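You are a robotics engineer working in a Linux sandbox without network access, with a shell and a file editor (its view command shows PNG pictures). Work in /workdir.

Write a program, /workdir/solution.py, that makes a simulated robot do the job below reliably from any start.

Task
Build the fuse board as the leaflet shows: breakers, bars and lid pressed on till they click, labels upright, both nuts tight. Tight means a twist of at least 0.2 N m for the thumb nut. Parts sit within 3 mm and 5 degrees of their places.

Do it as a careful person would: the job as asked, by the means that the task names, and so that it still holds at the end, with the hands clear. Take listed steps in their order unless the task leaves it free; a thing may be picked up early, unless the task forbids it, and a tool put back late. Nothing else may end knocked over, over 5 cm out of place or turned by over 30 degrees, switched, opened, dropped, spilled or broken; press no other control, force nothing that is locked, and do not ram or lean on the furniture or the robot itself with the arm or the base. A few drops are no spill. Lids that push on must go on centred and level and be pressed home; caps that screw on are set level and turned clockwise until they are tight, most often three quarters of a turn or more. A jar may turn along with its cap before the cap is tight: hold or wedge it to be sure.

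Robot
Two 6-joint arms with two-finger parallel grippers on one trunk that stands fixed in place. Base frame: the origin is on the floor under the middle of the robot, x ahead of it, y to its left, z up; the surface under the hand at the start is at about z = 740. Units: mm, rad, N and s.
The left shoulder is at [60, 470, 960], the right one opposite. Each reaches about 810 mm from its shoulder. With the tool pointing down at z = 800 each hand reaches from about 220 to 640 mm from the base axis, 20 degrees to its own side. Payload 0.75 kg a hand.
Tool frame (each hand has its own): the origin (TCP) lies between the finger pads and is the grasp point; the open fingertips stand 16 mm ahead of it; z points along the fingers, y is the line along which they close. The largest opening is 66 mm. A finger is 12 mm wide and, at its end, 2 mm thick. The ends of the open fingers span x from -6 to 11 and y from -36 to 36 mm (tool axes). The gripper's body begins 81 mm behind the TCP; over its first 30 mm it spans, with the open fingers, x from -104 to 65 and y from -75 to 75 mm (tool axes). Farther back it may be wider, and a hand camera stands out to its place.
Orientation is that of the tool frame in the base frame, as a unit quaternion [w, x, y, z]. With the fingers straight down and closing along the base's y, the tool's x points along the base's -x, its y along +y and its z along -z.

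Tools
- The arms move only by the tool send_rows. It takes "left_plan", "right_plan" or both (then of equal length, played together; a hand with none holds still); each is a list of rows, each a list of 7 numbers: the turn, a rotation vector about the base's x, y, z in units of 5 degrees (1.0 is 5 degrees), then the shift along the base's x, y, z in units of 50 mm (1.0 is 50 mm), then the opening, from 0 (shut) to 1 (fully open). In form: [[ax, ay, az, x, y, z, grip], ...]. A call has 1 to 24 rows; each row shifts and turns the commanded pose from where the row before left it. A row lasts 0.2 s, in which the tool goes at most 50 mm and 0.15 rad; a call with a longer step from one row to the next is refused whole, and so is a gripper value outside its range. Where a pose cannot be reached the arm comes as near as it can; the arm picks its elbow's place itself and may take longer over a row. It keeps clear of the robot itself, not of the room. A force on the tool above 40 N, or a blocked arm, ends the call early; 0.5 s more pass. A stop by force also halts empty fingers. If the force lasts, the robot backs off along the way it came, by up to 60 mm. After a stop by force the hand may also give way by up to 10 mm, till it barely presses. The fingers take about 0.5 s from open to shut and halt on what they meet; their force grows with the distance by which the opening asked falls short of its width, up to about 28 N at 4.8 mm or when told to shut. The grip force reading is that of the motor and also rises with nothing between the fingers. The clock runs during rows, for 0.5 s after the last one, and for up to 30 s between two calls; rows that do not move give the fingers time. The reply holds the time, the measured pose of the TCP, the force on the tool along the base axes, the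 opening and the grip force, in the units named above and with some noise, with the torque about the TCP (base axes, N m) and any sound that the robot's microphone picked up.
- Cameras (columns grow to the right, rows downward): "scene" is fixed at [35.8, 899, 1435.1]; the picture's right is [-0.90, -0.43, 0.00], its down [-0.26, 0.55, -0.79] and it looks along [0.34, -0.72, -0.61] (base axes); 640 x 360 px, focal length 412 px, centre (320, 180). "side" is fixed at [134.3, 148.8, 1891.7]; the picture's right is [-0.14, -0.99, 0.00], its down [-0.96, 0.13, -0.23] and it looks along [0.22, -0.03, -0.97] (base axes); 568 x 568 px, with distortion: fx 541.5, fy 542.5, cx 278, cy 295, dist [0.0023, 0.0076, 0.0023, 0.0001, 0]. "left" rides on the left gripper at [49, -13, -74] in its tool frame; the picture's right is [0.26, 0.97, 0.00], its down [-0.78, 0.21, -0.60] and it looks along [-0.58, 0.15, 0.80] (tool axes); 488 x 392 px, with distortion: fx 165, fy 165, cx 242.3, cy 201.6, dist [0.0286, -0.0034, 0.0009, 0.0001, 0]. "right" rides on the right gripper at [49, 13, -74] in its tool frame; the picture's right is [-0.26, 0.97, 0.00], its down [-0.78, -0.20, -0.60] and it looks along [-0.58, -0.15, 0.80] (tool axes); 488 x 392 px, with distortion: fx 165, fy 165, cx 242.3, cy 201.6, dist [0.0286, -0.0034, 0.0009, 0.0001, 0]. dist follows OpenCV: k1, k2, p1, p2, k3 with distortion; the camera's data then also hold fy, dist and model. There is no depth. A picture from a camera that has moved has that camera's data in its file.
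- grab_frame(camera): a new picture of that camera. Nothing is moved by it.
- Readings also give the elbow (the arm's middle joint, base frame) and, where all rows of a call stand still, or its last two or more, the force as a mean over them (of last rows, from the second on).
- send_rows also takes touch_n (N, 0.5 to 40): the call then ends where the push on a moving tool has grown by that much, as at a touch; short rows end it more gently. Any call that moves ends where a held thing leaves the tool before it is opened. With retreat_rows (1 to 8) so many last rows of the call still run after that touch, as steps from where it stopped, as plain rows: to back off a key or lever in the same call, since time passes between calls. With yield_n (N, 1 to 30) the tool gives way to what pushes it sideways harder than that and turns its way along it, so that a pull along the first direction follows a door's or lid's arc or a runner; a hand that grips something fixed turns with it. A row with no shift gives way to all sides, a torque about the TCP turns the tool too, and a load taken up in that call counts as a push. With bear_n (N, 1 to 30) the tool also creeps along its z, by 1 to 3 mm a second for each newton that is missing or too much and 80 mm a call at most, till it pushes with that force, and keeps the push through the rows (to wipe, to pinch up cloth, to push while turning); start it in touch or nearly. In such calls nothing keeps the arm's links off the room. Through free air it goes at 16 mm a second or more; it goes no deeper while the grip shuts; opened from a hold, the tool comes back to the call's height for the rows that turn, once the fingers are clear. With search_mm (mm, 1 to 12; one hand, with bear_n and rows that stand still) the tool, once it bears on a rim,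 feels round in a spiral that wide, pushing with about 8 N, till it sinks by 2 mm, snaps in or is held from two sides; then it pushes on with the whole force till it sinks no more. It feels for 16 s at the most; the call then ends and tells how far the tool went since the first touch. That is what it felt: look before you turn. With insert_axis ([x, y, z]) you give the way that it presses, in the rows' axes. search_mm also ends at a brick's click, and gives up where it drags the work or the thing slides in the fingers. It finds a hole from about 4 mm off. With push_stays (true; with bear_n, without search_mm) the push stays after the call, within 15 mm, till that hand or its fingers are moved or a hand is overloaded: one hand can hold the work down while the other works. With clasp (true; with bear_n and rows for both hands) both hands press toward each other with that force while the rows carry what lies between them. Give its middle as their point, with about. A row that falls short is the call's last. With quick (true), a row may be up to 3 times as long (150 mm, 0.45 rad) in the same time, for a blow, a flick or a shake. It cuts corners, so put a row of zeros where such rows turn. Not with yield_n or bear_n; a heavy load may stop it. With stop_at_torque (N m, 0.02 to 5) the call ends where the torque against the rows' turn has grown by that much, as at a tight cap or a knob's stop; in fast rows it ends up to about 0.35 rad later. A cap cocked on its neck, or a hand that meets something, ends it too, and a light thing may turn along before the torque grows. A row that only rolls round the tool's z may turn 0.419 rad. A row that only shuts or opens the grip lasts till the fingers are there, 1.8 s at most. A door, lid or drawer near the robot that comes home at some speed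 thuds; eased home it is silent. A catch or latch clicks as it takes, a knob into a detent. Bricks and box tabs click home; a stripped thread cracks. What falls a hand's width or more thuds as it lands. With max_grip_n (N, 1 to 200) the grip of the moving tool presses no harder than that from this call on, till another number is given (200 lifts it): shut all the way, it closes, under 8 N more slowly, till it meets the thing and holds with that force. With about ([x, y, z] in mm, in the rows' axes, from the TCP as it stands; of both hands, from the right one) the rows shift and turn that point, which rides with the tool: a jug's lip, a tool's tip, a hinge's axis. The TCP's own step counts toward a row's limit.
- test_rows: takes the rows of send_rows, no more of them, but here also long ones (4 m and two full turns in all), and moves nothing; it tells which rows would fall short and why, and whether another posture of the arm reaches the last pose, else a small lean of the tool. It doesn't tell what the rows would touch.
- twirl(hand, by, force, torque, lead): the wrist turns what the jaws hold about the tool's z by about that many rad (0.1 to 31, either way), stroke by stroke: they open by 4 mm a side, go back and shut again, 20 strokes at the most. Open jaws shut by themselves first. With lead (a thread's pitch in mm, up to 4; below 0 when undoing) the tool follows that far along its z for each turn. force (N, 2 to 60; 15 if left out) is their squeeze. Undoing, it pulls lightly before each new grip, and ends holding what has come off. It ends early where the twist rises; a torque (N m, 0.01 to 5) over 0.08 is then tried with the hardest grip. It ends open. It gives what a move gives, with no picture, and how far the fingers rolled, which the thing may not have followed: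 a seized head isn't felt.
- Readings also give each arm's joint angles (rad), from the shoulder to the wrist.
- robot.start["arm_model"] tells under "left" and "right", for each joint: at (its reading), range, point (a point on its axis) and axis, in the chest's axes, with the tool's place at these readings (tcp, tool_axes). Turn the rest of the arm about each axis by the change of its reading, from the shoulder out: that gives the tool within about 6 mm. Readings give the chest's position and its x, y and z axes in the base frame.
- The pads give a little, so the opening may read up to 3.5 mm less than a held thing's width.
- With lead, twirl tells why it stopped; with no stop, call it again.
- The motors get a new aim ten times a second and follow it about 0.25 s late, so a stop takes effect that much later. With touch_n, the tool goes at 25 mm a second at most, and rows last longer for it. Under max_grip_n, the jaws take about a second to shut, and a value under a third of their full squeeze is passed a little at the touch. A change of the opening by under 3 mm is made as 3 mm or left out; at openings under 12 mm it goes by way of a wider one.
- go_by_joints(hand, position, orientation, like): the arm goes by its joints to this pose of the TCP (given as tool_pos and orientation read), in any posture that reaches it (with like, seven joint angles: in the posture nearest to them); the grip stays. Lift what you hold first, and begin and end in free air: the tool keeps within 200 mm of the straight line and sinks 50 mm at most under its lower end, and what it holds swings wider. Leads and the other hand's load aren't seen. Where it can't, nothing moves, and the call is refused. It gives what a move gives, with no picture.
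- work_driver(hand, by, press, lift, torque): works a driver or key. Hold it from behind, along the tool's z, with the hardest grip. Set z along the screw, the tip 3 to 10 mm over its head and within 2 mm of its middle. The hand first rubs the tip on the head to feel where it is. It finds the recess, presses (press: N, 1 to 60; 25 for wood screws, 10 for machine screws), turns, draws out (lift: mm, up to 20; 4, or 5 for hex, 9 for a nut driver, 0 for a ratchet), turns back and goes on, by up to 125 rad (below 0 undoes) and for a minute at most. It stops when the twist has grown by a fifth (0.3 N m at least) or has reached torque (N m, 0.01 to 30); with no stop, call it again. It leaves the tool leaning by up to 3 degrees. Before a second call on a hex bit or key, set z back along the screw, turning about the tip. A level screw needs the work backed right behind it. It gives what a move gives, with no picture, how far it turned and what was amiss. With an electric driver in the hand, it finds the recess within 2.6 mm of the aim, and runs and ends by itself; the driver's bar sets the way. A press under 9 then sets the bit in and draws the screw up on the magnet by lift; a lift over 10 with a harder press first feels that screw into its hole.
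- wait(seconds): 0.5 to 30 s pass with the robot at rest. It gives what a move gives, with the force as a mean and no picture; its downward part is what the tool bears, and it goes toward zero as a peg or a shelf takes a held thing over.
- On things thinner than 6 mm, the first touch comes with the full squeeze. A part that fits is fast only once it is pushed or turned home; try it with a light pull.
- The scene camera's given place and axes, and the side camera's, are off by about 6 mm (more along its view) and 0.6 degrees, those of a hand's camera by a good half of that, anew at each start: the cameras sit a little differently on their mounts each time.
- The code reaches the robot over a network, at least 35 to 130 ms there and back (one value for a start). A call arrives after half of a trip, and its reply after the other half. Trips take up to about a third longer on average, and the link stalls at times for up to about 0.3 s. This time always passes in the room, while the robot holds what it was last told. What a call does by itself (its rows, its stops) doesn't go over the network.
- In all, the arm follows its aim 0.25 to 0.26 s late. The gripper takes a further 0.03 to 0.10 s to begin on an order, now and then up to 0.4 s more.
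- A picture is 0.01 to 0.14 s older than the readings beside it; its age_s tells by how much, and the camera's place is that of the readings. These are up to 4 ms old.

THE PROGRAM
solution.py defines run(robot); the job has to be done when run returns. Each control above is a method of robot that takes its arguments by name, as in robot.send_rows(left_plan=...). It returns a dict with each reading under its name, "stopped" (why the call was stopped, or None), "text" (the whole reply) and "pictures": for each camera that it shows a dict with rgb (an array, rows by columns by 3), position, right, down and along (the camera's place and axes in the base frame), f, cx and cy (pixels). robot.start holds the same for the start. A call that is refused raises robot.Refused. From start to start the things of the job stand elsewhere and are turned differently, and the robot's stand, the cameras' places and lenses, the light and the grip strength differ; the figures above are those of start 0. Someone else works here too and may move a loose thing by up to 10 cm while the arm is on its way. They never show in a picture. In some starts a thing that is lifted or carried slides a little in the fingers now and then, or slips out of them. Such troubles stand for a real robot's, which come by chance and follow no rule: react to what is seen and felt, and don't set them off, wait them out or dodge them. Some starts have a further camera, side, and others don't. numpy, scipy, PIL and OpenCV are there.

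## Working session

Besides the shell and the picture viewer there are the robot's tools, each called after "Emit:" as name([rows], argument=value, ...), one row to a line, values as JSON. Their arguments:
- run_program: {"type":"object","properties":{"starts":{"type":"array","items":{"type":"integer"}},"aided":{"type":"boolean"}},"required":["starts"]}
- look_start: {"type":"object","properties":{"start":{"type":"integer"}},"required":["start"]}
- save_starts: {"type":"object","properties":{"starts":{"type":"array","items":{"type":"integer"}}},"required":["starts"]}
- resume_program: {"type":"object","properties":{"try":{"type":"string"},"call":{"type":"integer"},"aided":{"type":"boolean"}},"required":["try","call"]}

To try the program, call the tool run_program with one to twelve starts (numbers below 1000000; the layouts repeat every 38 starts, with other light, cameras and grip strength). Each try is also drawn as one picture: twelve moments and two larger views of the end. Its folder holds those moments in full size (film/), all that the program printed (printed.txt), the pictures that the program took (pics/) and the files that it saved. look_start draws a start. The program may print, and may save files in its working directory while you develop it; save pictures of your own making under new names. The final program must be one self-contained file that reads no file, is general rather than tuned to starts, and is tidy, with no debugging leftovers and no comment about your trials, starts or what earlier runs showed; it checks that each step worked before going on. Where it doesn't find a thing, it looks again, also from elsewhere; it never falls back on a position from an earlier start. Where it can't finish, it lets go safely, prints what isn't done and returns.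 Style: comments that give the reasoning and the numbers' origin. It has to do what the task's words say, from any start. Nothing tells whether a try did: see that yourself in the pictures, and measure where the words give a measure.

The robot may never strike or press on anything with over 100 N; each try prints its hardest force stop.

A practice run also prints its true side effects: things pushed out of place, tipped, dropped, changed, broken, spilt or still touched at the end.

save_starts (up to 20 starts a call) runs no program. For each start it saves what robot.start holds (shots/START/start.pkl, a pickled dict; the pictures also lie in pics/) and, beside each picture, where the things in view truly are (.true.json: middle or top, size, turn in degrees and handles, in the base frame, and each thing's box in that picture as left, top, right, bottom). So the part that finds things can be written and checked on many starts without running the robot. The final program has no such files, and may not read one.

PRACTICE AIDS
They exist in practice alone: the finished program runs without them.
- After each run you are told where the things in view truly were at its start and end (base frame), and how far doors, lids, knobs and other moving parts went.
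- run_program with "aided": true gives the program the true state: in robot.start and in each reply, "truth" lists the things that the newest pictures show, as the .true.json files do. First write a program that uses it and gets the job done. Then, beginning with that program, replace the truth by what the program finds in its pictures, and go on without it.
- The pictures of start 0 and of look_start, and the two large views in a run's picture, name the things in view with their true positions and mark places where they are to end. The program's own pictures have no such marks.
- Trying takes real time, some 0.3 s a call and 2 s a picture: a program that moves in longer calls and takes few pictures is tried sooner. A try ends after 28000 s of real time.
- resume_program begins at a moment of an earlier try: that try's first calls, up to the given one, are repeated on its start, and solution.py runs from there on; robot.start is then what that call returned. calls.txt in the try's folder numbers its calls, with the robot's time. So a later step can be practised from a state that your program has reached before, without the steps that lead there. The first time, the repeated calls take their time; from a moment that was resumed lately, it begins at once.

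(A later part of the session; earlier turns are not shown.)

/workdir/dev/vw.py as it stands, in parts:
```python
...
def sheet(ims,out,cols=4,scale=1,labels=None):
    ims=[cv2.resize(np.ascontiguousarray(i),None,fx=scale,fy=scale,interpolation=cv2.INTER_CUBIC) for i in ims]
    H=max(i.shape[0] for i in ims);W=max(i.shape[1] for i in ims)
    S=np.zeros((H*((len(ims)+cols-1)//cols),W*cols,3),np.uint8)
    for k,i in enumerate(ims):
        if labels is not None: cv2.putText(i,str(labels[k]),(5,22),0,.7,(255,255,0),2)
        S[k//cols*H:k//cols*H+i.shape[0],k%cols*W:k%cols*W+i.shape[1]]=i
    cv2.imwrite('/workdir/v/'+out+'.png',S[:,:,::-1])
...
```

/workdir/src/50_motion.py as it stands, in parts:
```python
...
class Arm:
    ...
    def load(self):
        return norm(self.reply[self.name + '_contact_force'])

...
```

View /workdir/v/a.png

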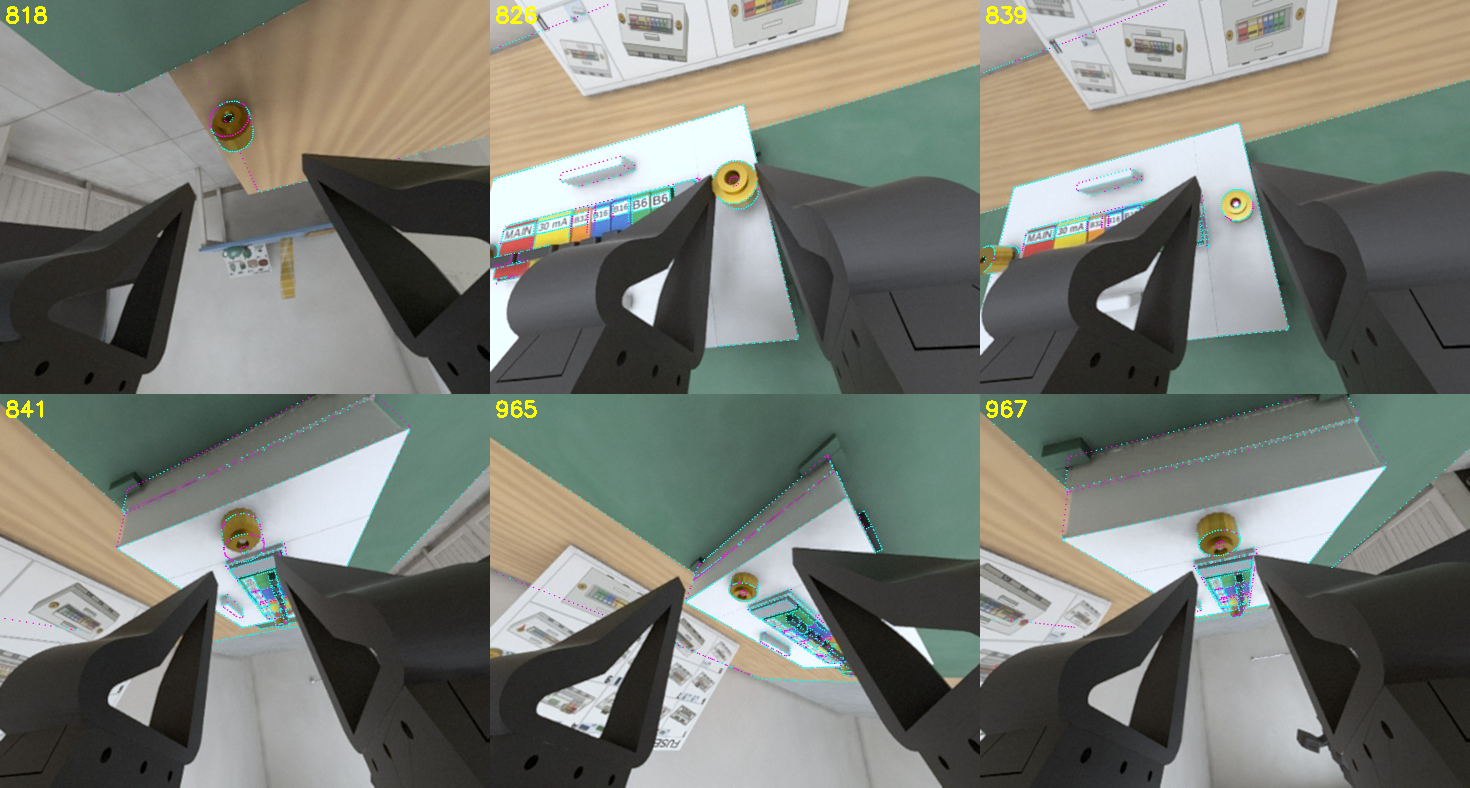

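View /workdir/runs/016_start116/film.png

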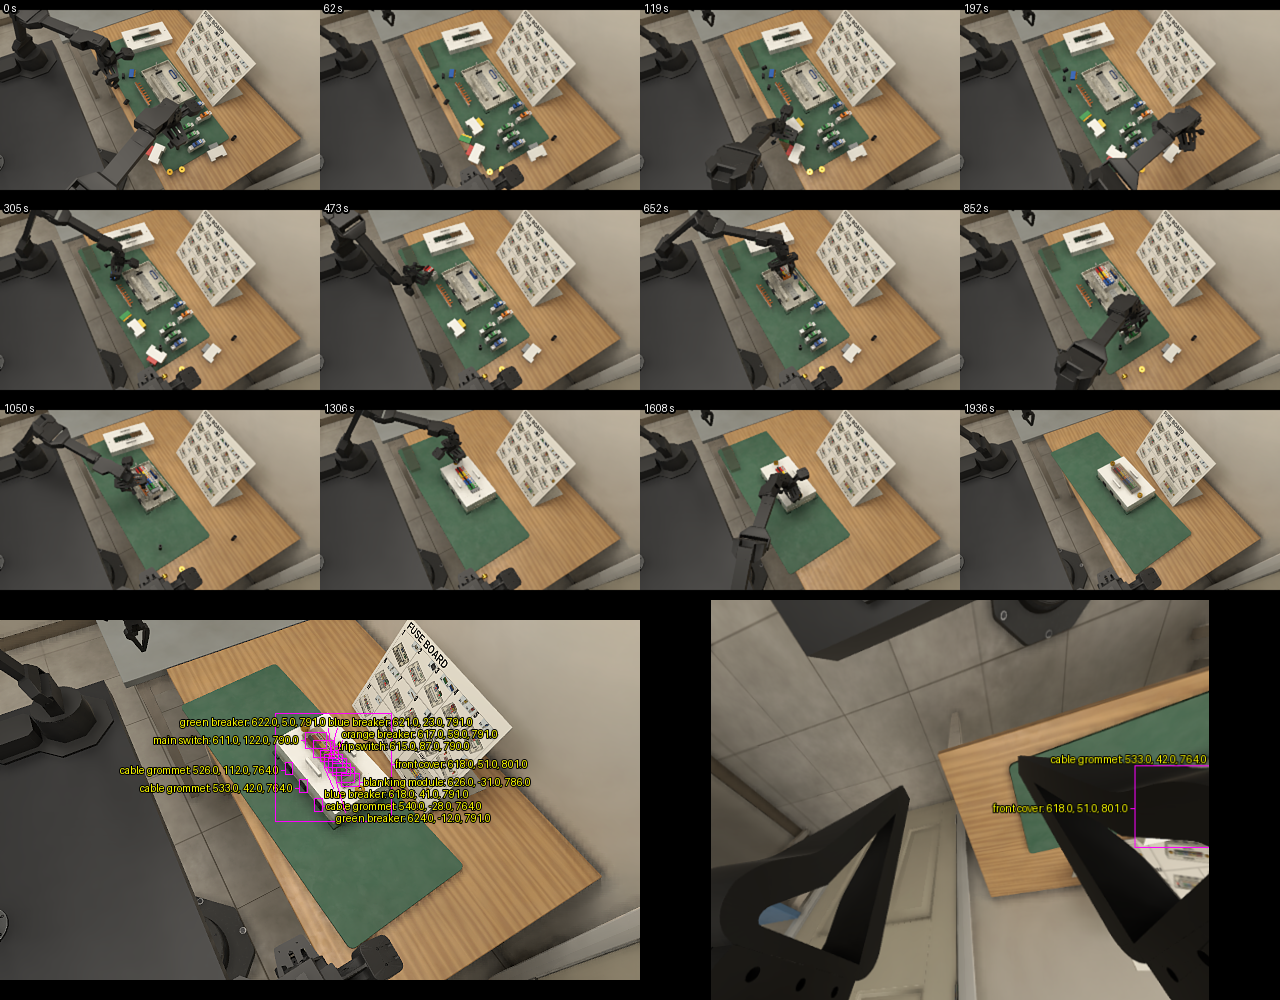

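```bash
cd /workdir; cat src/25_parts.py; cat dev/zoom.py; ls runs/016_start116/pics | head -5; awk '$1>=735 && $1<=768' runs/016_start116/out.txt | cut -c1-200 | grep -v "line err"
```

```text
# ---------------------------------------------------------------- the things of the job
# All places are given in the housing's frame: its origin is in the middle of the housing's underside, on the
# mat; x points away from the robot, y to its left. A part's own frame is that of its seat, with the origin in
# the middle of its underside. The sizes (mm) were measured by fitting these shapes to hand camera pictures.

FLOOR, WALL_TOP, SILL, BOSS_TOP, STUD_TOP = 4, 28, 8, 20, 73
STUDS, NOTCHES, SOCKETS = (122, -122), (70, 0, -70), (48, -48)
NOTCH_X, SOCKET_X, TROUGH_X, TROUGH_FLOOR = -85.3, 63.7, -50.4, 29
MAT = (-232, 106.6), (-404, 463), (-8, 0)
TABLE = (-271, 420), (-566, 640), (-38, -8)
NOSE_TOP, COVER_TOP, FIN_X, NUT_WIDTH, NUT_HEIGHT = 67.3, 34.4, 54.8, 25.3, 16


def both(span):
    return span, (-span[1], -span[0])


def fence(xs, ys, zs, thick, colour):
    """Four walls whose outsides span xs and ys."""
    return [box((xs[0], xs[0] + thick), ys, zs, colour), box((xs[1] - thick, xs[1]), ys, zs, colour),
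            box(xs, (ys[0], ys[0] + thick), zs, colour), box(xs, (ys[1] - thick, ys[1]), zs, colour)]


def housing_pieces():
    front, ends = (-87, -83.7), [140] + [y + side for y in NOTCHES for side in (11.6, -11.6)] + [-140]
    trough = (TROUGH_X - 8.6, TROUGH_X + 8.6), (-85.7, 85.7)
    pieces = [box(174, 280, (0, FLOOR), 'white'), box((83.7, 87), 280, (0, WALL_TOP), 'white'),
              box(front, 280, (0, SILL), 'white'), box(35.6, 180.8, (FLOOR, 11.4), 'steel'),
              box(*trough, (FLOOR, TROUGH_FLOOR), 'white'), *fence(*trough, (TROUGH_FLOOR, 37.3), 2.5, 'white')]
    pieces += [box(front, ends[k:k + 2], (0, WALL_TOP), 'white') for k in (0, 2, 4, 6)]
    pieces += [box(174, ys, (0, WALL_TOP), 'white') for ys in both((136.7, 140))]
    pieces += [box(39.2, ys, (FLOOR, 21.2), 'black') for ys in both((90.4, 97.6))]
    for y in STUDS:
        pieces += [rod(0, y, 18, (FLOOR, BOSS_TOP), 'white'), rod(0, y, 6, (BOSS_TOP, STUD_TOP), 'white')]
    for y, colour in zip(SOCKETS, ('blue', 'green')):
        pieces += fence((SOCKET_X - 10, SOCKET_X + 10), (y - 31, y + 31), (FLOOR, 12.8), 2, colour)
    return pieces


def module_pieces(slots, colour):
    """A module for the rail, whose slots are 18 mm apart. Its label is on the far side, its lever on the near."""
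    width = 18 * slots - 1.5
    pieces = [box(80.7, width, (7.4, 47.3), 'white'), box(44.2, width, (47.3, NOSE_TOP), colour)]
    pieces += [box(xs, width, (0, 7.4), 'white') for xs in both((18.3, 40.35))]
    if colour != 'grey':
        pieces += [box((-13.4, -6.4), width - 4, (NOSE_TOP, 75.7), 'black'),
                   box((7.9, 18.3), width - 0.3, (NOSE_TOP, NOSE_TOP + 0.1), 'white', solid=False)]
    return pieces


def bar_pieces(colour):
    return ([box(14, 55.3, (0, 26.8), colour), box(8.6, 53, (26.8, 33.4), 'brass')]
            + [rod(0, 10.3 * k, 5.9, (34.2, 34.3), 'white', solid=False) for k in range(-2, 3)])


def cover_pieces():
    plate = (COVER_TOP - 2.5, COVER_TOP)
    pieces = [box(174, ys, plate, 'white') for ys in both((90.3, 139.8))]
    pieces += [box(xs, 279.6, plate, 'white') for xs in both((23.3, 87))]
    pieces += fence((-87, 87), (-139.8, 139.8), (0, COVER_TOP), 3, 'white')
    pieces += fence((-25.8, 25.8), (-92.8, 92.8), (COVER_TOP, 39.5), 2.5, 'white')
    pieces += [box(xs, 61.7, (COVER_TOP, 47.6), 'white') for xs in both((FIN_X - 4.2, FIN_X + 4.2))]
    return pieces + [rod(0, y, 7.4, (COVER_TOP - 1, COVER_TOP + 0.1), 'hole', solid=False) for y in STUDS]


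def comb_pieces():
    copper = (22.6, 23.8)
    return ([box(9.8, 163, (0, 22.6), 'white'), box(8, 161, copper, 'copper')]
            + [box((4, 21.1), (y - 3.6, y + 3.6), copper, 'copper') for y in range(-63, 64, 18)])


def leaflet_pieces():
    """Room, in steps, for an A3 card that leans back by 30 degrees; the origin is in the middle of its foot."""
    return [box((10 * k, 200), 480, (0, 17 * (k + 1)), 'white') for k in range(15)]


def finger_pieces(side):
    """A finger in the tool's frame, with y counted from its pad."""
    def slab(*levels):
        return np.array([(x, side * y, z) for xs, ys, z in levels for x in xs for y in ys], float), 'black', True
    waist = (-20.7, 17.8), (5, 23.1), -35
    return ([slab(((-2.35, 7.55), (0, 1.4), 15.75), waist)],
            [slab(waist, ((-28.5, 18), (6.5, 24), -57)), box(41, (7 * side, 24.5 * side), (-85, -56), 'black'),
             rod(17, -48, 22, (3.5 * side, 25.5 * side), 'black', axis=1)])


MODULES = {'main': (2, 'red'), 'trip': (2, 'yellow'), 'orange': (1, 'orange'), 'blue': (1, 'blue'),
           'green': (1, 'green'), 'blank': (1, 'grey')}
SHAPES = {
    'housing': Shape(housing_pieces(), 3.5), 'leaflet': Shape(leaflet_pieces(), 100),
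    'mat': Shape([box(*MAT, 'mat')], 8), 'table': Shape([box(*TABLE, 'wood')], 10),
    **{kind: Shape(module_pieces(*sort), 2) for kind, sort in MODULES.items()},
    'neutral': Shape(bar_pieces('blue'), 2), 'earth': Shape(bar_pieces('green'), 2),
    'grommet': Shape([box(xs, 28.5, (0, 22.4), 'black') for xs in both((2.4, 6.3))]
                     + [box(4.8, 22, (3, 22.4), 'black')], 1.5),
    'sleeve': Shape([rod(0, 0, 15.8, (0, 39.8), 'black'), rod(0, 0, 9.3, (-0.1, 39.9), 'hole', solid=False)], 1.5),
    'nut': Shape([rod(0, 0, NUT_WIDTH, (0, NUT_HEIGHT), 'mirror'),
                  rod(0, 0, 25.1, (-0.1, NUT_HEIGHT + 0.1), 'brass', solid=False),
                  rod(0, 0, 5.6, (-0.2, NUT_HEIGHT + 0.2), 'hole', solid=False)], 1.5),
    'comb': Shape(comb_pieces(), 2.5), 'cover': Shape(cover_pieces(), 4),
    'lid': Shape([box(57.3, 191.2, (0, 24), 'smoke')], 4),
    # The robot keeps its hands some 25 mm off its trunk, whose top is at z = 833.
    'trunk': Shape([box((-300, 208), 1240, (0, 862), 'black')], 200),
    'clutter': Shape([box(1000, 1500, (0, 90), 'black')], 200),
    'palm': Shape([box(46, 150, (-111, -81), 'black')], 20),
    **{('blade', side): Shape(finger_pieces(side)[0], 2) for side in (1, -1)},
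    **{('knuckle', side): Shape(finger_pieces(side)[1], 20) for side in (1, -1)},
}


def slot(first, slots=1):
    """The seat of a module on the rail, whose slots are counted from the left."""
    return pose(p=(0, 81 - 18 * (first - 1) - 9 * (slots - 1), FLOOR))


# The leaflet's steps in their order: each part with its seat.
SEATS = [*[('grommet', pose(p=(NOTCH_X, y, SILL - 3))) for y in NOTCHES],
         *[(kind, pose(p=(SOCKET_X, y, FLOOR))) for kind, y in zip(('neutral', 'earth'), SOCKETS)],
         ('main', slot(1, 2)), ('trip', slot(3, 2)), ('orange', slot(5)), ('blue', slot(6)), ('blue', slot(7)),
         ('green', slot(8)), ('green', slot(9)), ('blank', slot(10)), ('comb', pose(p=(TROUGH_X, 0, TROUGH_FLOOR))),
         *[('sleeve', pose(p=(0, y, BOSS_TOP))) for y in STUDS], ('cover', pose(p=(0, 0, WALL_TOP))),
         *[('nut', pose(p=(0, y, WALL_TOP + COVER_TOP))) for y in STUDS], ('lid', pose(p=(0, 0, WALL_TOP + COVER_TOP)))]
"zoom.py run:n:cx:cy:half[:raw] ... (coordinates in raw pixels)"
import sys,cv2,pickle,vw,numpy as np
ims=[];C={}
for a in sys.argv[1:]:
    r,n,x,y,h,*raw=a.split(':');n,x,y,h=map(int,(n,x,y,h))
    if raw:
        if r not in C: C[r]={e[0]:e[4].get('pic') for e in pickle.load(open(f'/workdir/runs/{r}/log.pkl','rb'))}
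        im=cv2.resize(cv2.imdecode(C[r][n]['rgb'],1),None,fx=2,fy=2,interpolation=cv2.INTER_CUBIC)
    else: im=cv2.imread('/workdir/runs/%s/ov/%04d.jpg'%(r,n))[...,::-1]
    im=np.pad(im,((600,600),(600,600),(0,0)))[600+2*y-int(1.6*h):600+2*y+int(1.6*h),600+2*x-2*h:600+2*x+2*h]
    ims.append(cv2.resize(np.ascontiguousarray(im),(480,384),interpolation=cv2.INTER_AREA if h>120 else cv2.INTER_CUBIC))
vw.sheet(ims,'a',3,1,[a.split(':')[1] for a in sys.argv[1:]])
000_left.json
000_left.png
000_right.json
000_right.png
000_scene.json
 735    look r fixed 0.65 hand [-0.9 -0.7  0.7] nut 74/90 moved [ 2.2 -2.1  0. ][-0.  -0.4  0.3] 
 739     holds 24.8 32.9
 739   put
 741    look r fixed 0.48 hand [-1.1  0.1 -1.8] nut 57/71 moved [-1.2  0.  -1.7][-2.9  0.3 -0.1] 
 741     hold [ 0.2  0.  -0.2][ 0.2 -2.8  0.1]  
 745  pick nut left cost 9 at [-206.4  -66.5    8.2] tilt 0 w 25 pad [ 0.   0.  10.5] lean 7 > 7 to [ -2.6 122.2  70.4] True
 748    look l fixed 0.64 hand [-0.4 -0.1 -0.2] nut 75/86 moved [1.2 2.3 0.2][ 0.3 -0.1 -1.2] 
 751     holds 24.8 32.8
 753    look l fixed 0.79 hand [ 0.6 -1.1  0.2] nut 63/81 moved [ 0.4 -1.2 -0. ][ 1.5 -0.9  0. ]  part [-1.1 -1.  34.2][ 1.6 -0.5 -0. ]
 753     hold [0.2 0.1 0.3][-0.1 -1.8 -0. ]  
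 755    look l fixed 0.78 hand [-0.   0.1 -0. ] nut 64/80 moved [-0.   0.2 -0.1][ 0.6 -0.3  0.1]  part [-0.1  0.1 20. ][ 2.2 -0.7  0. ]
 755     hold [-0.   0.   0.1][-0.  -0.6 -0. ]  
 759     press 5 F [2.0, -0.9, 9.6] z 89.7  part [0.1 0.5 5.4][-0.1  0.3  0.3]
 762   inserted False
 763    look l fixed 0.82 hand [-0.  -0.4  0.1] nut 80/88 moved [ 0.1 -0.6  0.3][ 3.2 -0.2 -0.7] 
 763   lies_in True [-0.4  0.2  6.9][ 3.1  0.4 -0.4]
 763   screw
 765    look l fixed 0.81 hand [ 0.3  0.3 -0.5] nut 82/96 moved [ 0.  -0.2  0.2][0.3 0.1 0. ] 
 768     twist 0.00 F [12.3 -7.2 -5. ] 275 deg lean 1 err [-0.3 -0.  -1.8] Mz -0.01 signs 0 24.1
```

```bash
cd /workdir; cat > /tmp/z.py <<'E'
import sys,cv2,pickle,numpy as np;sys.path[:0]=['/workdir/dev']
import vw
L=pickle.load(open('/workdir/runs/016_start116/log.pkl','rb'))
P={n:cv2.imdecode(e['pic']['rgb'],1) for n,name,kw,r,e in L if 'pic' in e}
its=[(818,230,125),(826,245,185),(839,256,205),(841,241,137),(965,253,192),(967,238,140),(1014,250,190),(765,245,140)]
ims=[cv2.resize(P[n][y-40:y+40,x-40:x+40],None,fx=4.5,fy=4.5,interpolation=cv2.INTER_CUBIC) for n,x,y in its]
vw.sheet(ims,'a',4,1,[str(i[0]) for i in its])
E
./py /tmp/z.py
```

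```text
(no output)
```

View /workdir/v/a.png

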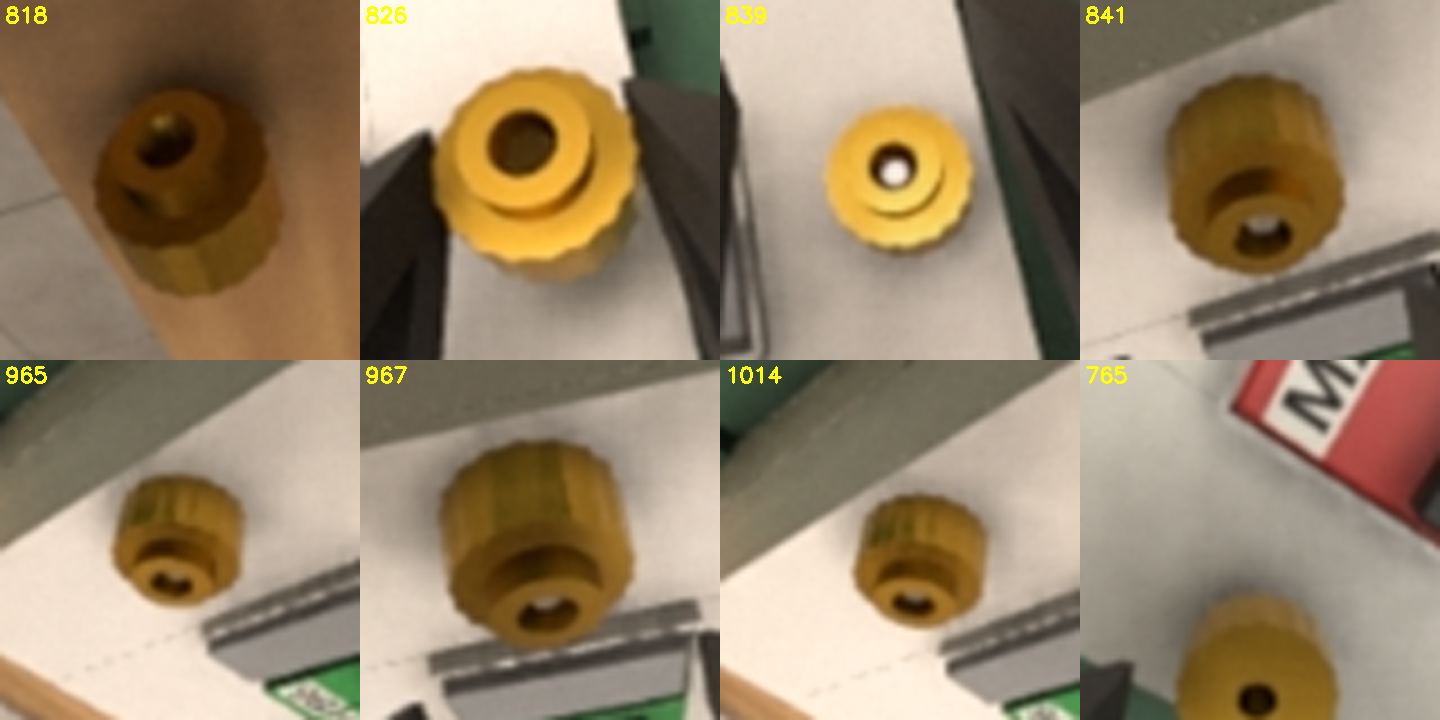

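```bash
cd /workdir; cat src/10_base.py src/20_shape.py src/35_belief.py
```

```text
import collections
import contextlib
import functools
import itertools
import re

import cv2
import numpy as np
from scipy.spatial import ConvexHull
from scipy.spatial.transform import Rotation

X, Y, Z = np.eye(3)
DEG = np.pi / 180
norm = np.linalg.norm
dice = np.random.default_rng(0)


# ---------------------------------------------------------------- poses

def rot(vector):
    """Matrix of a rotation vector, or matrices of several."""
    vector = np.asarray(vector, float)
    return cv2.Rodrigues(vector)[0] if vector.ndim == 1 else Rotation.from_rotvec(vector).as_matrix()


def turn_of(R):
    """Rotation vector of a matrix, or of the matrix in a pose."""
    return Rotation.from_matrix(R[..., :3, :3]).as_rotvec()


def pose(R=np.eye(3), p=(0, 0, 0)):
    """A pose as a 4 x 4 matrix. This and the functions below also take stacks of poses."""
    T = np.zeros(np.broadcast_shapes(np.shape(R)[:-2], np.shape(p)[:-1]) + (4, 4))
    T[..., :3, :3], T[..., :3, 3], T[..., 3, 3] = R, p, 1
    return T


def inv(T):
    R = T[..., :3, :3].swapaxes(-1, -2)
    return pose(R, -(R @ T[..., :3, 3:])[..., 0])


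def place(T, points):
    """Points carried by a pose."""
    shift = T[:3, 3] if T.ndim == 2 else T[:, None, :3, 3] if np.ndim(points) > 1 else T[:, :3, 3]
    return points @ T[..., :3, :3].swapaxes(-1, -2) + shift


def nudged(T, step):
    """A pose shifted by step[:3] and turned about its own origin by step[3:], in the outer frame's axes."""
    return pose(rot(step[..., 3:]) @ T[..., :3, :3], T[..., :3, 3] + step[..., :3])


def shifted(T, shift):
    return pose(T[..., :3, :3], T[..., :3, 3] + shift)


def gap(A, B):
    """The step that nudges A into B."""
    return np.r_[B[:3, 3] - A[:3, 3], turn_of(B[:3, :3] @ A[:3, :3].T)]


def unit(v):
    return v / np.maximum(norm(v, axis=-1, keepdims=True), 1e-9)


def dot(a, b):
    return np.einsum('...i,...i', a, b)


def spreads(shift, degrees):
    """Six standard deviations of a pose, from one or three in mm and one or three in degrees."""
    return np.r_[np.broadcast_to(shift, 3), np.broadcast_to(degrees, 3) * DEG]


def climb(score, starts, spread, rounds, keep=12, brood=40, settle=lambda poses: poses):
    """Random search for the poses that score best: the leaders breed in ever smaller steps. Best first."""
    poses, marks = starts, score(starts)
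    for k in range(rounds):
        leaders = np.argsort(-marks)[:keep]
        parents = np.repeat(poses[leaders], brood, 0)
        young = settle(nudged(parents, dice.normal(size=(len(parents), 6)) * spread * 0.65 ** k))
        poses, marks = np.vstack([poses[leaders], young]), np.r_[marks[leaders], score(young)]
    return poses[np.argsort(-marks)]


# ---------------------------------------------------------------- shapes

# Colours (RGB) of faces that look up, in a picture whose colour cast has been taken out.
PAINT = {
    'none': (120, 120, 120), 'mat': (77, 107, 93), 'wood': (175, 145, 108), 'white': (205, 206, 208),
    'black': (42, 42, 41), 'red': (188, 60, 55), 'yellow': (235, 210, 68), 'orange': (208, 124, 58),
    'blue': (68, 108, 190), 'green': (72, 155, 92), 'grey': (140, 147, 157), 'copper': (180, 115, 66),
    'brass': (170, 136, 42), 'steel': (160, 162, 165), 'smoke': (81, 94, 84), 'hole': (14, 14, 14),
    'mirror': (130, 130, 60),
}
COLOUR = {name: k for k, name in enumerate(PAINT)}
RGB = np.array(list(PAINT.values()), np.float32)
# Metal shows from dull to glaring, as it happens to face the lamp: so many times as bright as its paint.
GLEAMS = np.where(np.isin(list(PAINT), ('brass', 'copper'))[:, None], (1, 0.55, 1.3, 1.65), 1)
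MOST_FACES = 14


def box(xs, ys, zs, colour, solid=True):
    """A box by its spans; a lone number is a width about zero. What isn't solid is only print on a face."""
    spans = [(-s / 2, s / 2) if np.isscalar(s) else s for s in (xs, ys, zs)]
    return np.array(list(itertools.product(*spans)), float), colour, solid


def rod(a, b, across, span, colour, axis=2, solid=True):
    """A cylinder along an axis as a prism of 12 sides, whose flats and corners miss the circle alike."""
    angle = np.arange(12) * np.pi / 6
    ring = np.c_[np.cos(angle), np.sin(angle)] * across / 2 * 1.017 + (a, b)
    return np.vstack([np.insert(ring, axis, end, 1) for end in span]), colour, solid


class Shape:
    """A union of convex pieces, with points along its edges, which are what is sought in pictures."""

    def __init__(self, pieces, step=2.5):
        self.corners = [corners for corners, _, _ in pieces]
        self.colour = np.array([COLOUR[colour] for _, colour, _ in pieces])
        self.solid = np.array([solid for _, _, solid in pieces])
        self.step = step
        self.faces = [self.faces_of(corners) for corners in self.corners]
        self.count = np.array([len(faces) for faces in self.faces])
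        self.planes = np.array([np.resize(faces, (MOST_FACES, 4)) for faces in self.faces], np.float32)
        spans = [np.c_[corners.min(0), corners.max(0)] for corners in self.corners]
        self.boxes = np.array([list(itertools.product(*span)) for span in spans])
        everything = np.vstack([c for c, solid in zip(self.corners, self.solid) if solid])
        self.hull = everything[ConvexHull(everything).vertices]
        self.middle = (everything.min(0) + everything.max(0)) / 2
        self.radius = norm(self.hull - self.middle, axis=1).max()
        self.sample_edges()
        self.sample_faces()
        self.skin = np.vstack([self.hull, self.points[::max(1, len(self.points) // 90)]])

    @staticmethod
    def faces_of(corners):
        planes = ConvexHull(corners).equations
        return planes[np.unique(planes.round(4) + 0.0, axis=0, return_index=True)[1]]

    def heights(self, points):
        """How far each point lies outside each piece, by its nearest face; below zero it is inside."""
        flat = self.planes.reshape(-1, 4)
        return (points @ flat[:, :3].T + flat[:, 3]).reshape(-1, *self.planes.shape[:2]).max(2)

    def outside(self, points):
        """How far each point is from the shape, at least."""
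        return self.heights(points)[:, self.solid].min(1)

    def colour_at(self, points):
        """Colour of the last piece that holds each point, or -1."""
        inside = self.heights(points) < 0
        last = inside.shape[1] - 1 - inside[:, ::-1].argmax(1)
        return np.where(inside.any(1), self.colour[last], -1)

    def sample_edges(self):
        rows, first = [], 0
        for corners, faces in zip(self.corners, self.faces):
            touching = np.abs(corners @ faces[:, :3].T + faces[:, 3]) < 1e-3
            for f, g in itertools.combinations(range(len(faces)), 2):
                ends = np.flatnonzero(touching[:, f] & touching[:, g])
                if len(ends) == 2:
                    length = norm(corners[ends[0]] - corners[ends[1]])
                    n = int(length / self.step + 0.8) if length < 1 else max(1, round(length / self.step))
                    rows += [(*(ends + first), (k + .5) / n, length / n, *faces[f, :3], *faces[g, :3])
                             for k in range(n)]
            first += len(corners)
        rows = np.array(rows)
        corners = np.vstack(self.corners)
        a, b = corners[rows[:, 0].astype(int)], corners[rows[:, 1].astype(int)]
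        points, n1, n2 = a + (b - a) * rows[:, 2:3], rows[:, 4:7], rows[:, 7:10]
        # The four quarters round an edge tell a true edge from a buried one or a seam in a plain face.
        own, one, two, out = (self.colour_at(points + 0.03 * (s * n1 + t * n2))
                              for s, t in ((-1, -1), (1, -1), (-1, 1), (1, 1)))
        buried = (one >= 0) & (two >= 0) & (out >= 0)
        seam = (out < 0) & (((one == own) & (two < 0)) | ((two == own) & (one < 0)))
        smooth = dot(n1, n2) > 0.8
        keep = ~buried & (~seam | smooth)
        keep &= np.isin(np.arange(len(rows)), np.unique(points.round(2), axis=0, return_index=True)[1])
        self.recipe = rows[keep, :3]
        self.points, self.along, self.lengths = points[keep], unit(b - a)[keep], rows[keep, 3]
        self.n1, self.n2, self.smooth = n1[keep], n2[keep], smooth[keep]
        self.hollow = (out >= 0)[keep]

    def sample_faces(self, wanted=170):
        """Spots on the outside, each with its normal, its colour and the area that it stands for."""
        hulls = [ConvexHull(corners) for corners in self.corners]
        triangles = np.vstack([hull.points[hull.simplices] for hull in hulls])
        normals = np.vstack([hull.equations[:, :3] for hull in hulls])
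        areas = norm(np.cross(triangles[:, 1] - triangles[:, 0], triangles[:, 2] - triangles[:, 0]), axis=1) / 2
        # Small pieces, which tell a part's way round, get more than their share of spots.
        share = np.sqrt(areas) / np.sqrt(areas).sum()
        chosen = np.searchsorted(np.cumsum(share), (np.arange(wanted) + 0.5) / wanted)
        spots = np.einsum('kj,kji->ki', dice.dirichlet((2, 2, 2), wanted), triangles[chosen])
        outside = self.colour_at(spots + 0.05 * normals[chosen]) < 0
        chosen, self.spots = chosen[outside], spots[outside]
        self.facing, self.areas = normals[chosen], (areas / share / wanted)[chosen]
        self.tints = self.colour_at(self.spots - 0.01 * self.facing)


# ---------------------------------------------------------------- what is known, and how well

class Belief:
    """A Kalman filter over the corrections of frames. The frames hold the means; this holds their covariance."""

    def __init__(self):
        self.slots, self.P, self.moved = {}, np.zeros((0, 0)), np.zeros(0)

    def admit(self, frame, spread, pivot=None):
        """Takes a frame in, or forgets all that was known of it, and leaves it uncertain by spread."""
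        if frame not in self.slots:
            self.slots[frame] = slice(len(self.P), len(self.P) + len(spread))
            self.P, self.moved = np.pad(self.P, (0, len(spread))), np.pad(self.moved, (0, len(spread)))
        slot = self.slots[frame]
        self.P[slot], self.P[:, slot] = 0, 0
        self.loosen(frame, spread, pivot)

    def loosen(self, frame, spread, pivot=None):
        """Adds to a frame's doubt. It may have turned about its origin, or about a pivot in its parent's frame."""
        slot, root = self.slots[frame], np.diag(spread)
        if pivot is not None:
            root[:3, 3:] = np.cross(root[3:, 3:], frame.local[:3, 3] - pivot).T
        self.P[slot, slot] += root @ root.T

    def fade(self, frame, kept, spread):
        """Keeps only a share of what is known of each of a frame's numbers; the rest is drawn anew."""
        slot = self.slots[frame]
        self.P[slot] *= kept[:, None]
        self.P[:, slot] *= kept
        self.loosen(frame, spread * np.sqrt(1 - kept ** 2))

    def memory(self):
        return self.P.copy(), {frame: frame.mean for frame in self.slots}

    def recall(self, memory):
        self.P, self.moved[:] = memory[0].copy(), 0
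        for frame, mean in memory[1].items():
            frame.mean = mean

    def twists(self, frame):
        """How each unknown moves a frame, through its own pose or those of its parents."""
        J = np.zeros((6, len(self.P)))
        while frame is not None:
            if frame in self.slots:
                J[:, self.slots[frame]] = frame.twists()
            frame = frame.parent
        return J

    def doubt(self, frame, other, point):
        """The standard deviation in mm of a point on one frame, seen from another."""
        J = self.twists(frame) - self.twists(other)
        J = J[:3] + np.cross(J[3:].T, point).T
        return np.sqrt(np.trace(J @ self.P @ J.T))

    def apply(self, step):
        for frame, slot in self.slots.items():
            if frame.local is not None:
                frame.correct(step[slot])
        self.moved += step

    def lead(self, frame, other, T):
        """Starts the next fit with frame at pose T relative to other, by the likeliest corrections."""
        for _ in range(3):
            J, p = self.twists(frame) - self.twists(other), frame.T[:3, 3]
            J[:3] += np.cross(J[3:].T, p).T
            slack = np.diag(spreads(0.3, 0.1) ** 2)
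            self.apply(self.P @ J.T @ np.linalg.solve(J @ self.P @ J.T + slack, gap(frame.T, other.T @ T)))

    def seek(self, view, things, sought, step, tries=1500):
        """A coarse search for things that move as one, over all the poses that their doubt allows."""
        edges, frame = Edges(view, things, sought), sought[0]
        if edges.sure.sum() < 25:
            return 0
        J, back = self.twists(frame) - self.twists(view.camera), inv(view.T)
        J[:3] += np.cross(J[3:].T, view.T[:3, 3]).T
        J = np.kron(np.eye(2), back[:3, :3]) @ J
        root = np.linalg.cholesky(J @ self.P @ J.T + 1e-10 * np.eye(6))
        leaders, width = np.zeros((1, 6)), np.median(self.widths(edges, 60))
        for k in range(6):
            parents = leaders[np.arange(tries // 3 if k else tries) % len(leaders)]
            draws = np.vstack([leaders, parents + step * dice.normal(size=parents.shape)])
            moves = pose(rot(draws @ root[3:].T), draws @ root[:3].T)
            marks = edges.contrast(moves, np.clip(width * step / 5, 1.2, 7)) - 0.003 * dot(draws, draws)
            leaders, step = draws[np.argsort(-marks)[:24 >> k // 2]], step * (0.55 if k else 0.35)
        self.lead(frame, view.camera, moves[marks.argmax()] @ back @ frame.T)
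        return marks.max()

    def fit(self, views, things, sought, widest=10.0, rounds=3):
        """Corrects all frames till the edges of the sought things lie on those in the views. Returns the edges."""
        eye, H = np.eye(len(self.P)), np.zeros_like(self.P)
        for k in range(rounds):
            if k in (0, rounds - 1):
                edges = [Edges(view, things, sought) for view in views]
            # The search is as wide as a point's place is in doubt, and narrows to 1.7 px in the last round.
            widths = [1.7 * (self.widths(e, widest) / 1.7) ** (1 - k / (rounds - 1)) for e in edges]
            for e, width in zip(edges, widths):
                e.match(width)
            for _ in range(3):
                H, b = np.zeros_like(self.P), np.zeros(len(self.P))
                for e, width in zip(edges, widths):
                    self.gather(e, width, H, b)
                self.apply(np.linalg.solve(eye + self.P @ H, self.P @ (b + H @ self.moved)) - self.moved)
        self.P = np.linalg.solve(eye + self.P @ H, self.P)
        self.P = (self.P + self.P.T) / 2
        self.moved[:] = 0
        return edges

    def widths(self, edges, widest):
        edges.target = edges.aim()[1]
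        J, camera = edges.errors()[1], self.twists(edges.view.camera)
        variance = np.zeros(len(J))
        for index in np.unique(edges.who):
            D, mine = self.twists(edges.cast[index]) - camera, edges.who == index
            variance[mine] = dot(J[mine] @ (D @ self.P @ D.T), J[mine])
        return np.clip(2 * np.sqrt(variance + 0.6), 1.7, widest)

    def gather(self, edges, width, H, b):
        """Adds one picture's share to the normal equations, thing by thing."""
        (error, J), camera = edges.errors(), self.twists(edges.view.camera)
        # Neighbouring points err alike, so each counts as if good to 0.7 px; far matches count ever less.
        weight = edges.weight / 0.7 ** 2 / (1 + (error / (0.5 * width)) ** 2) ** 2
        for index in np.unique(edges.who):
            thing, mine = edges.cast[index], edges.who == index
            D = self.twists(thing) - camera
            info, push = J[mine].T @ (J[mine] * weight[mine, None]), -J[mine].T @ (weight * error)[mine]
            # Light and the shapes' faults bias a thing's edges as a whole, by about 0.15 mm.
            bias = np.diag([0.15] * 3 + [0.15 / thing.shape.radius] * 3)
            bias[:3, 3:] = np.cross(thing.middle, bias[3:, 3:]).T
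            damp = np.linalg.inv(np.eye(6) + info @ bias @ bias.T)
            H += D.T @ (damp @ info) @ D
            b += D.T @ (damp @ push)
```

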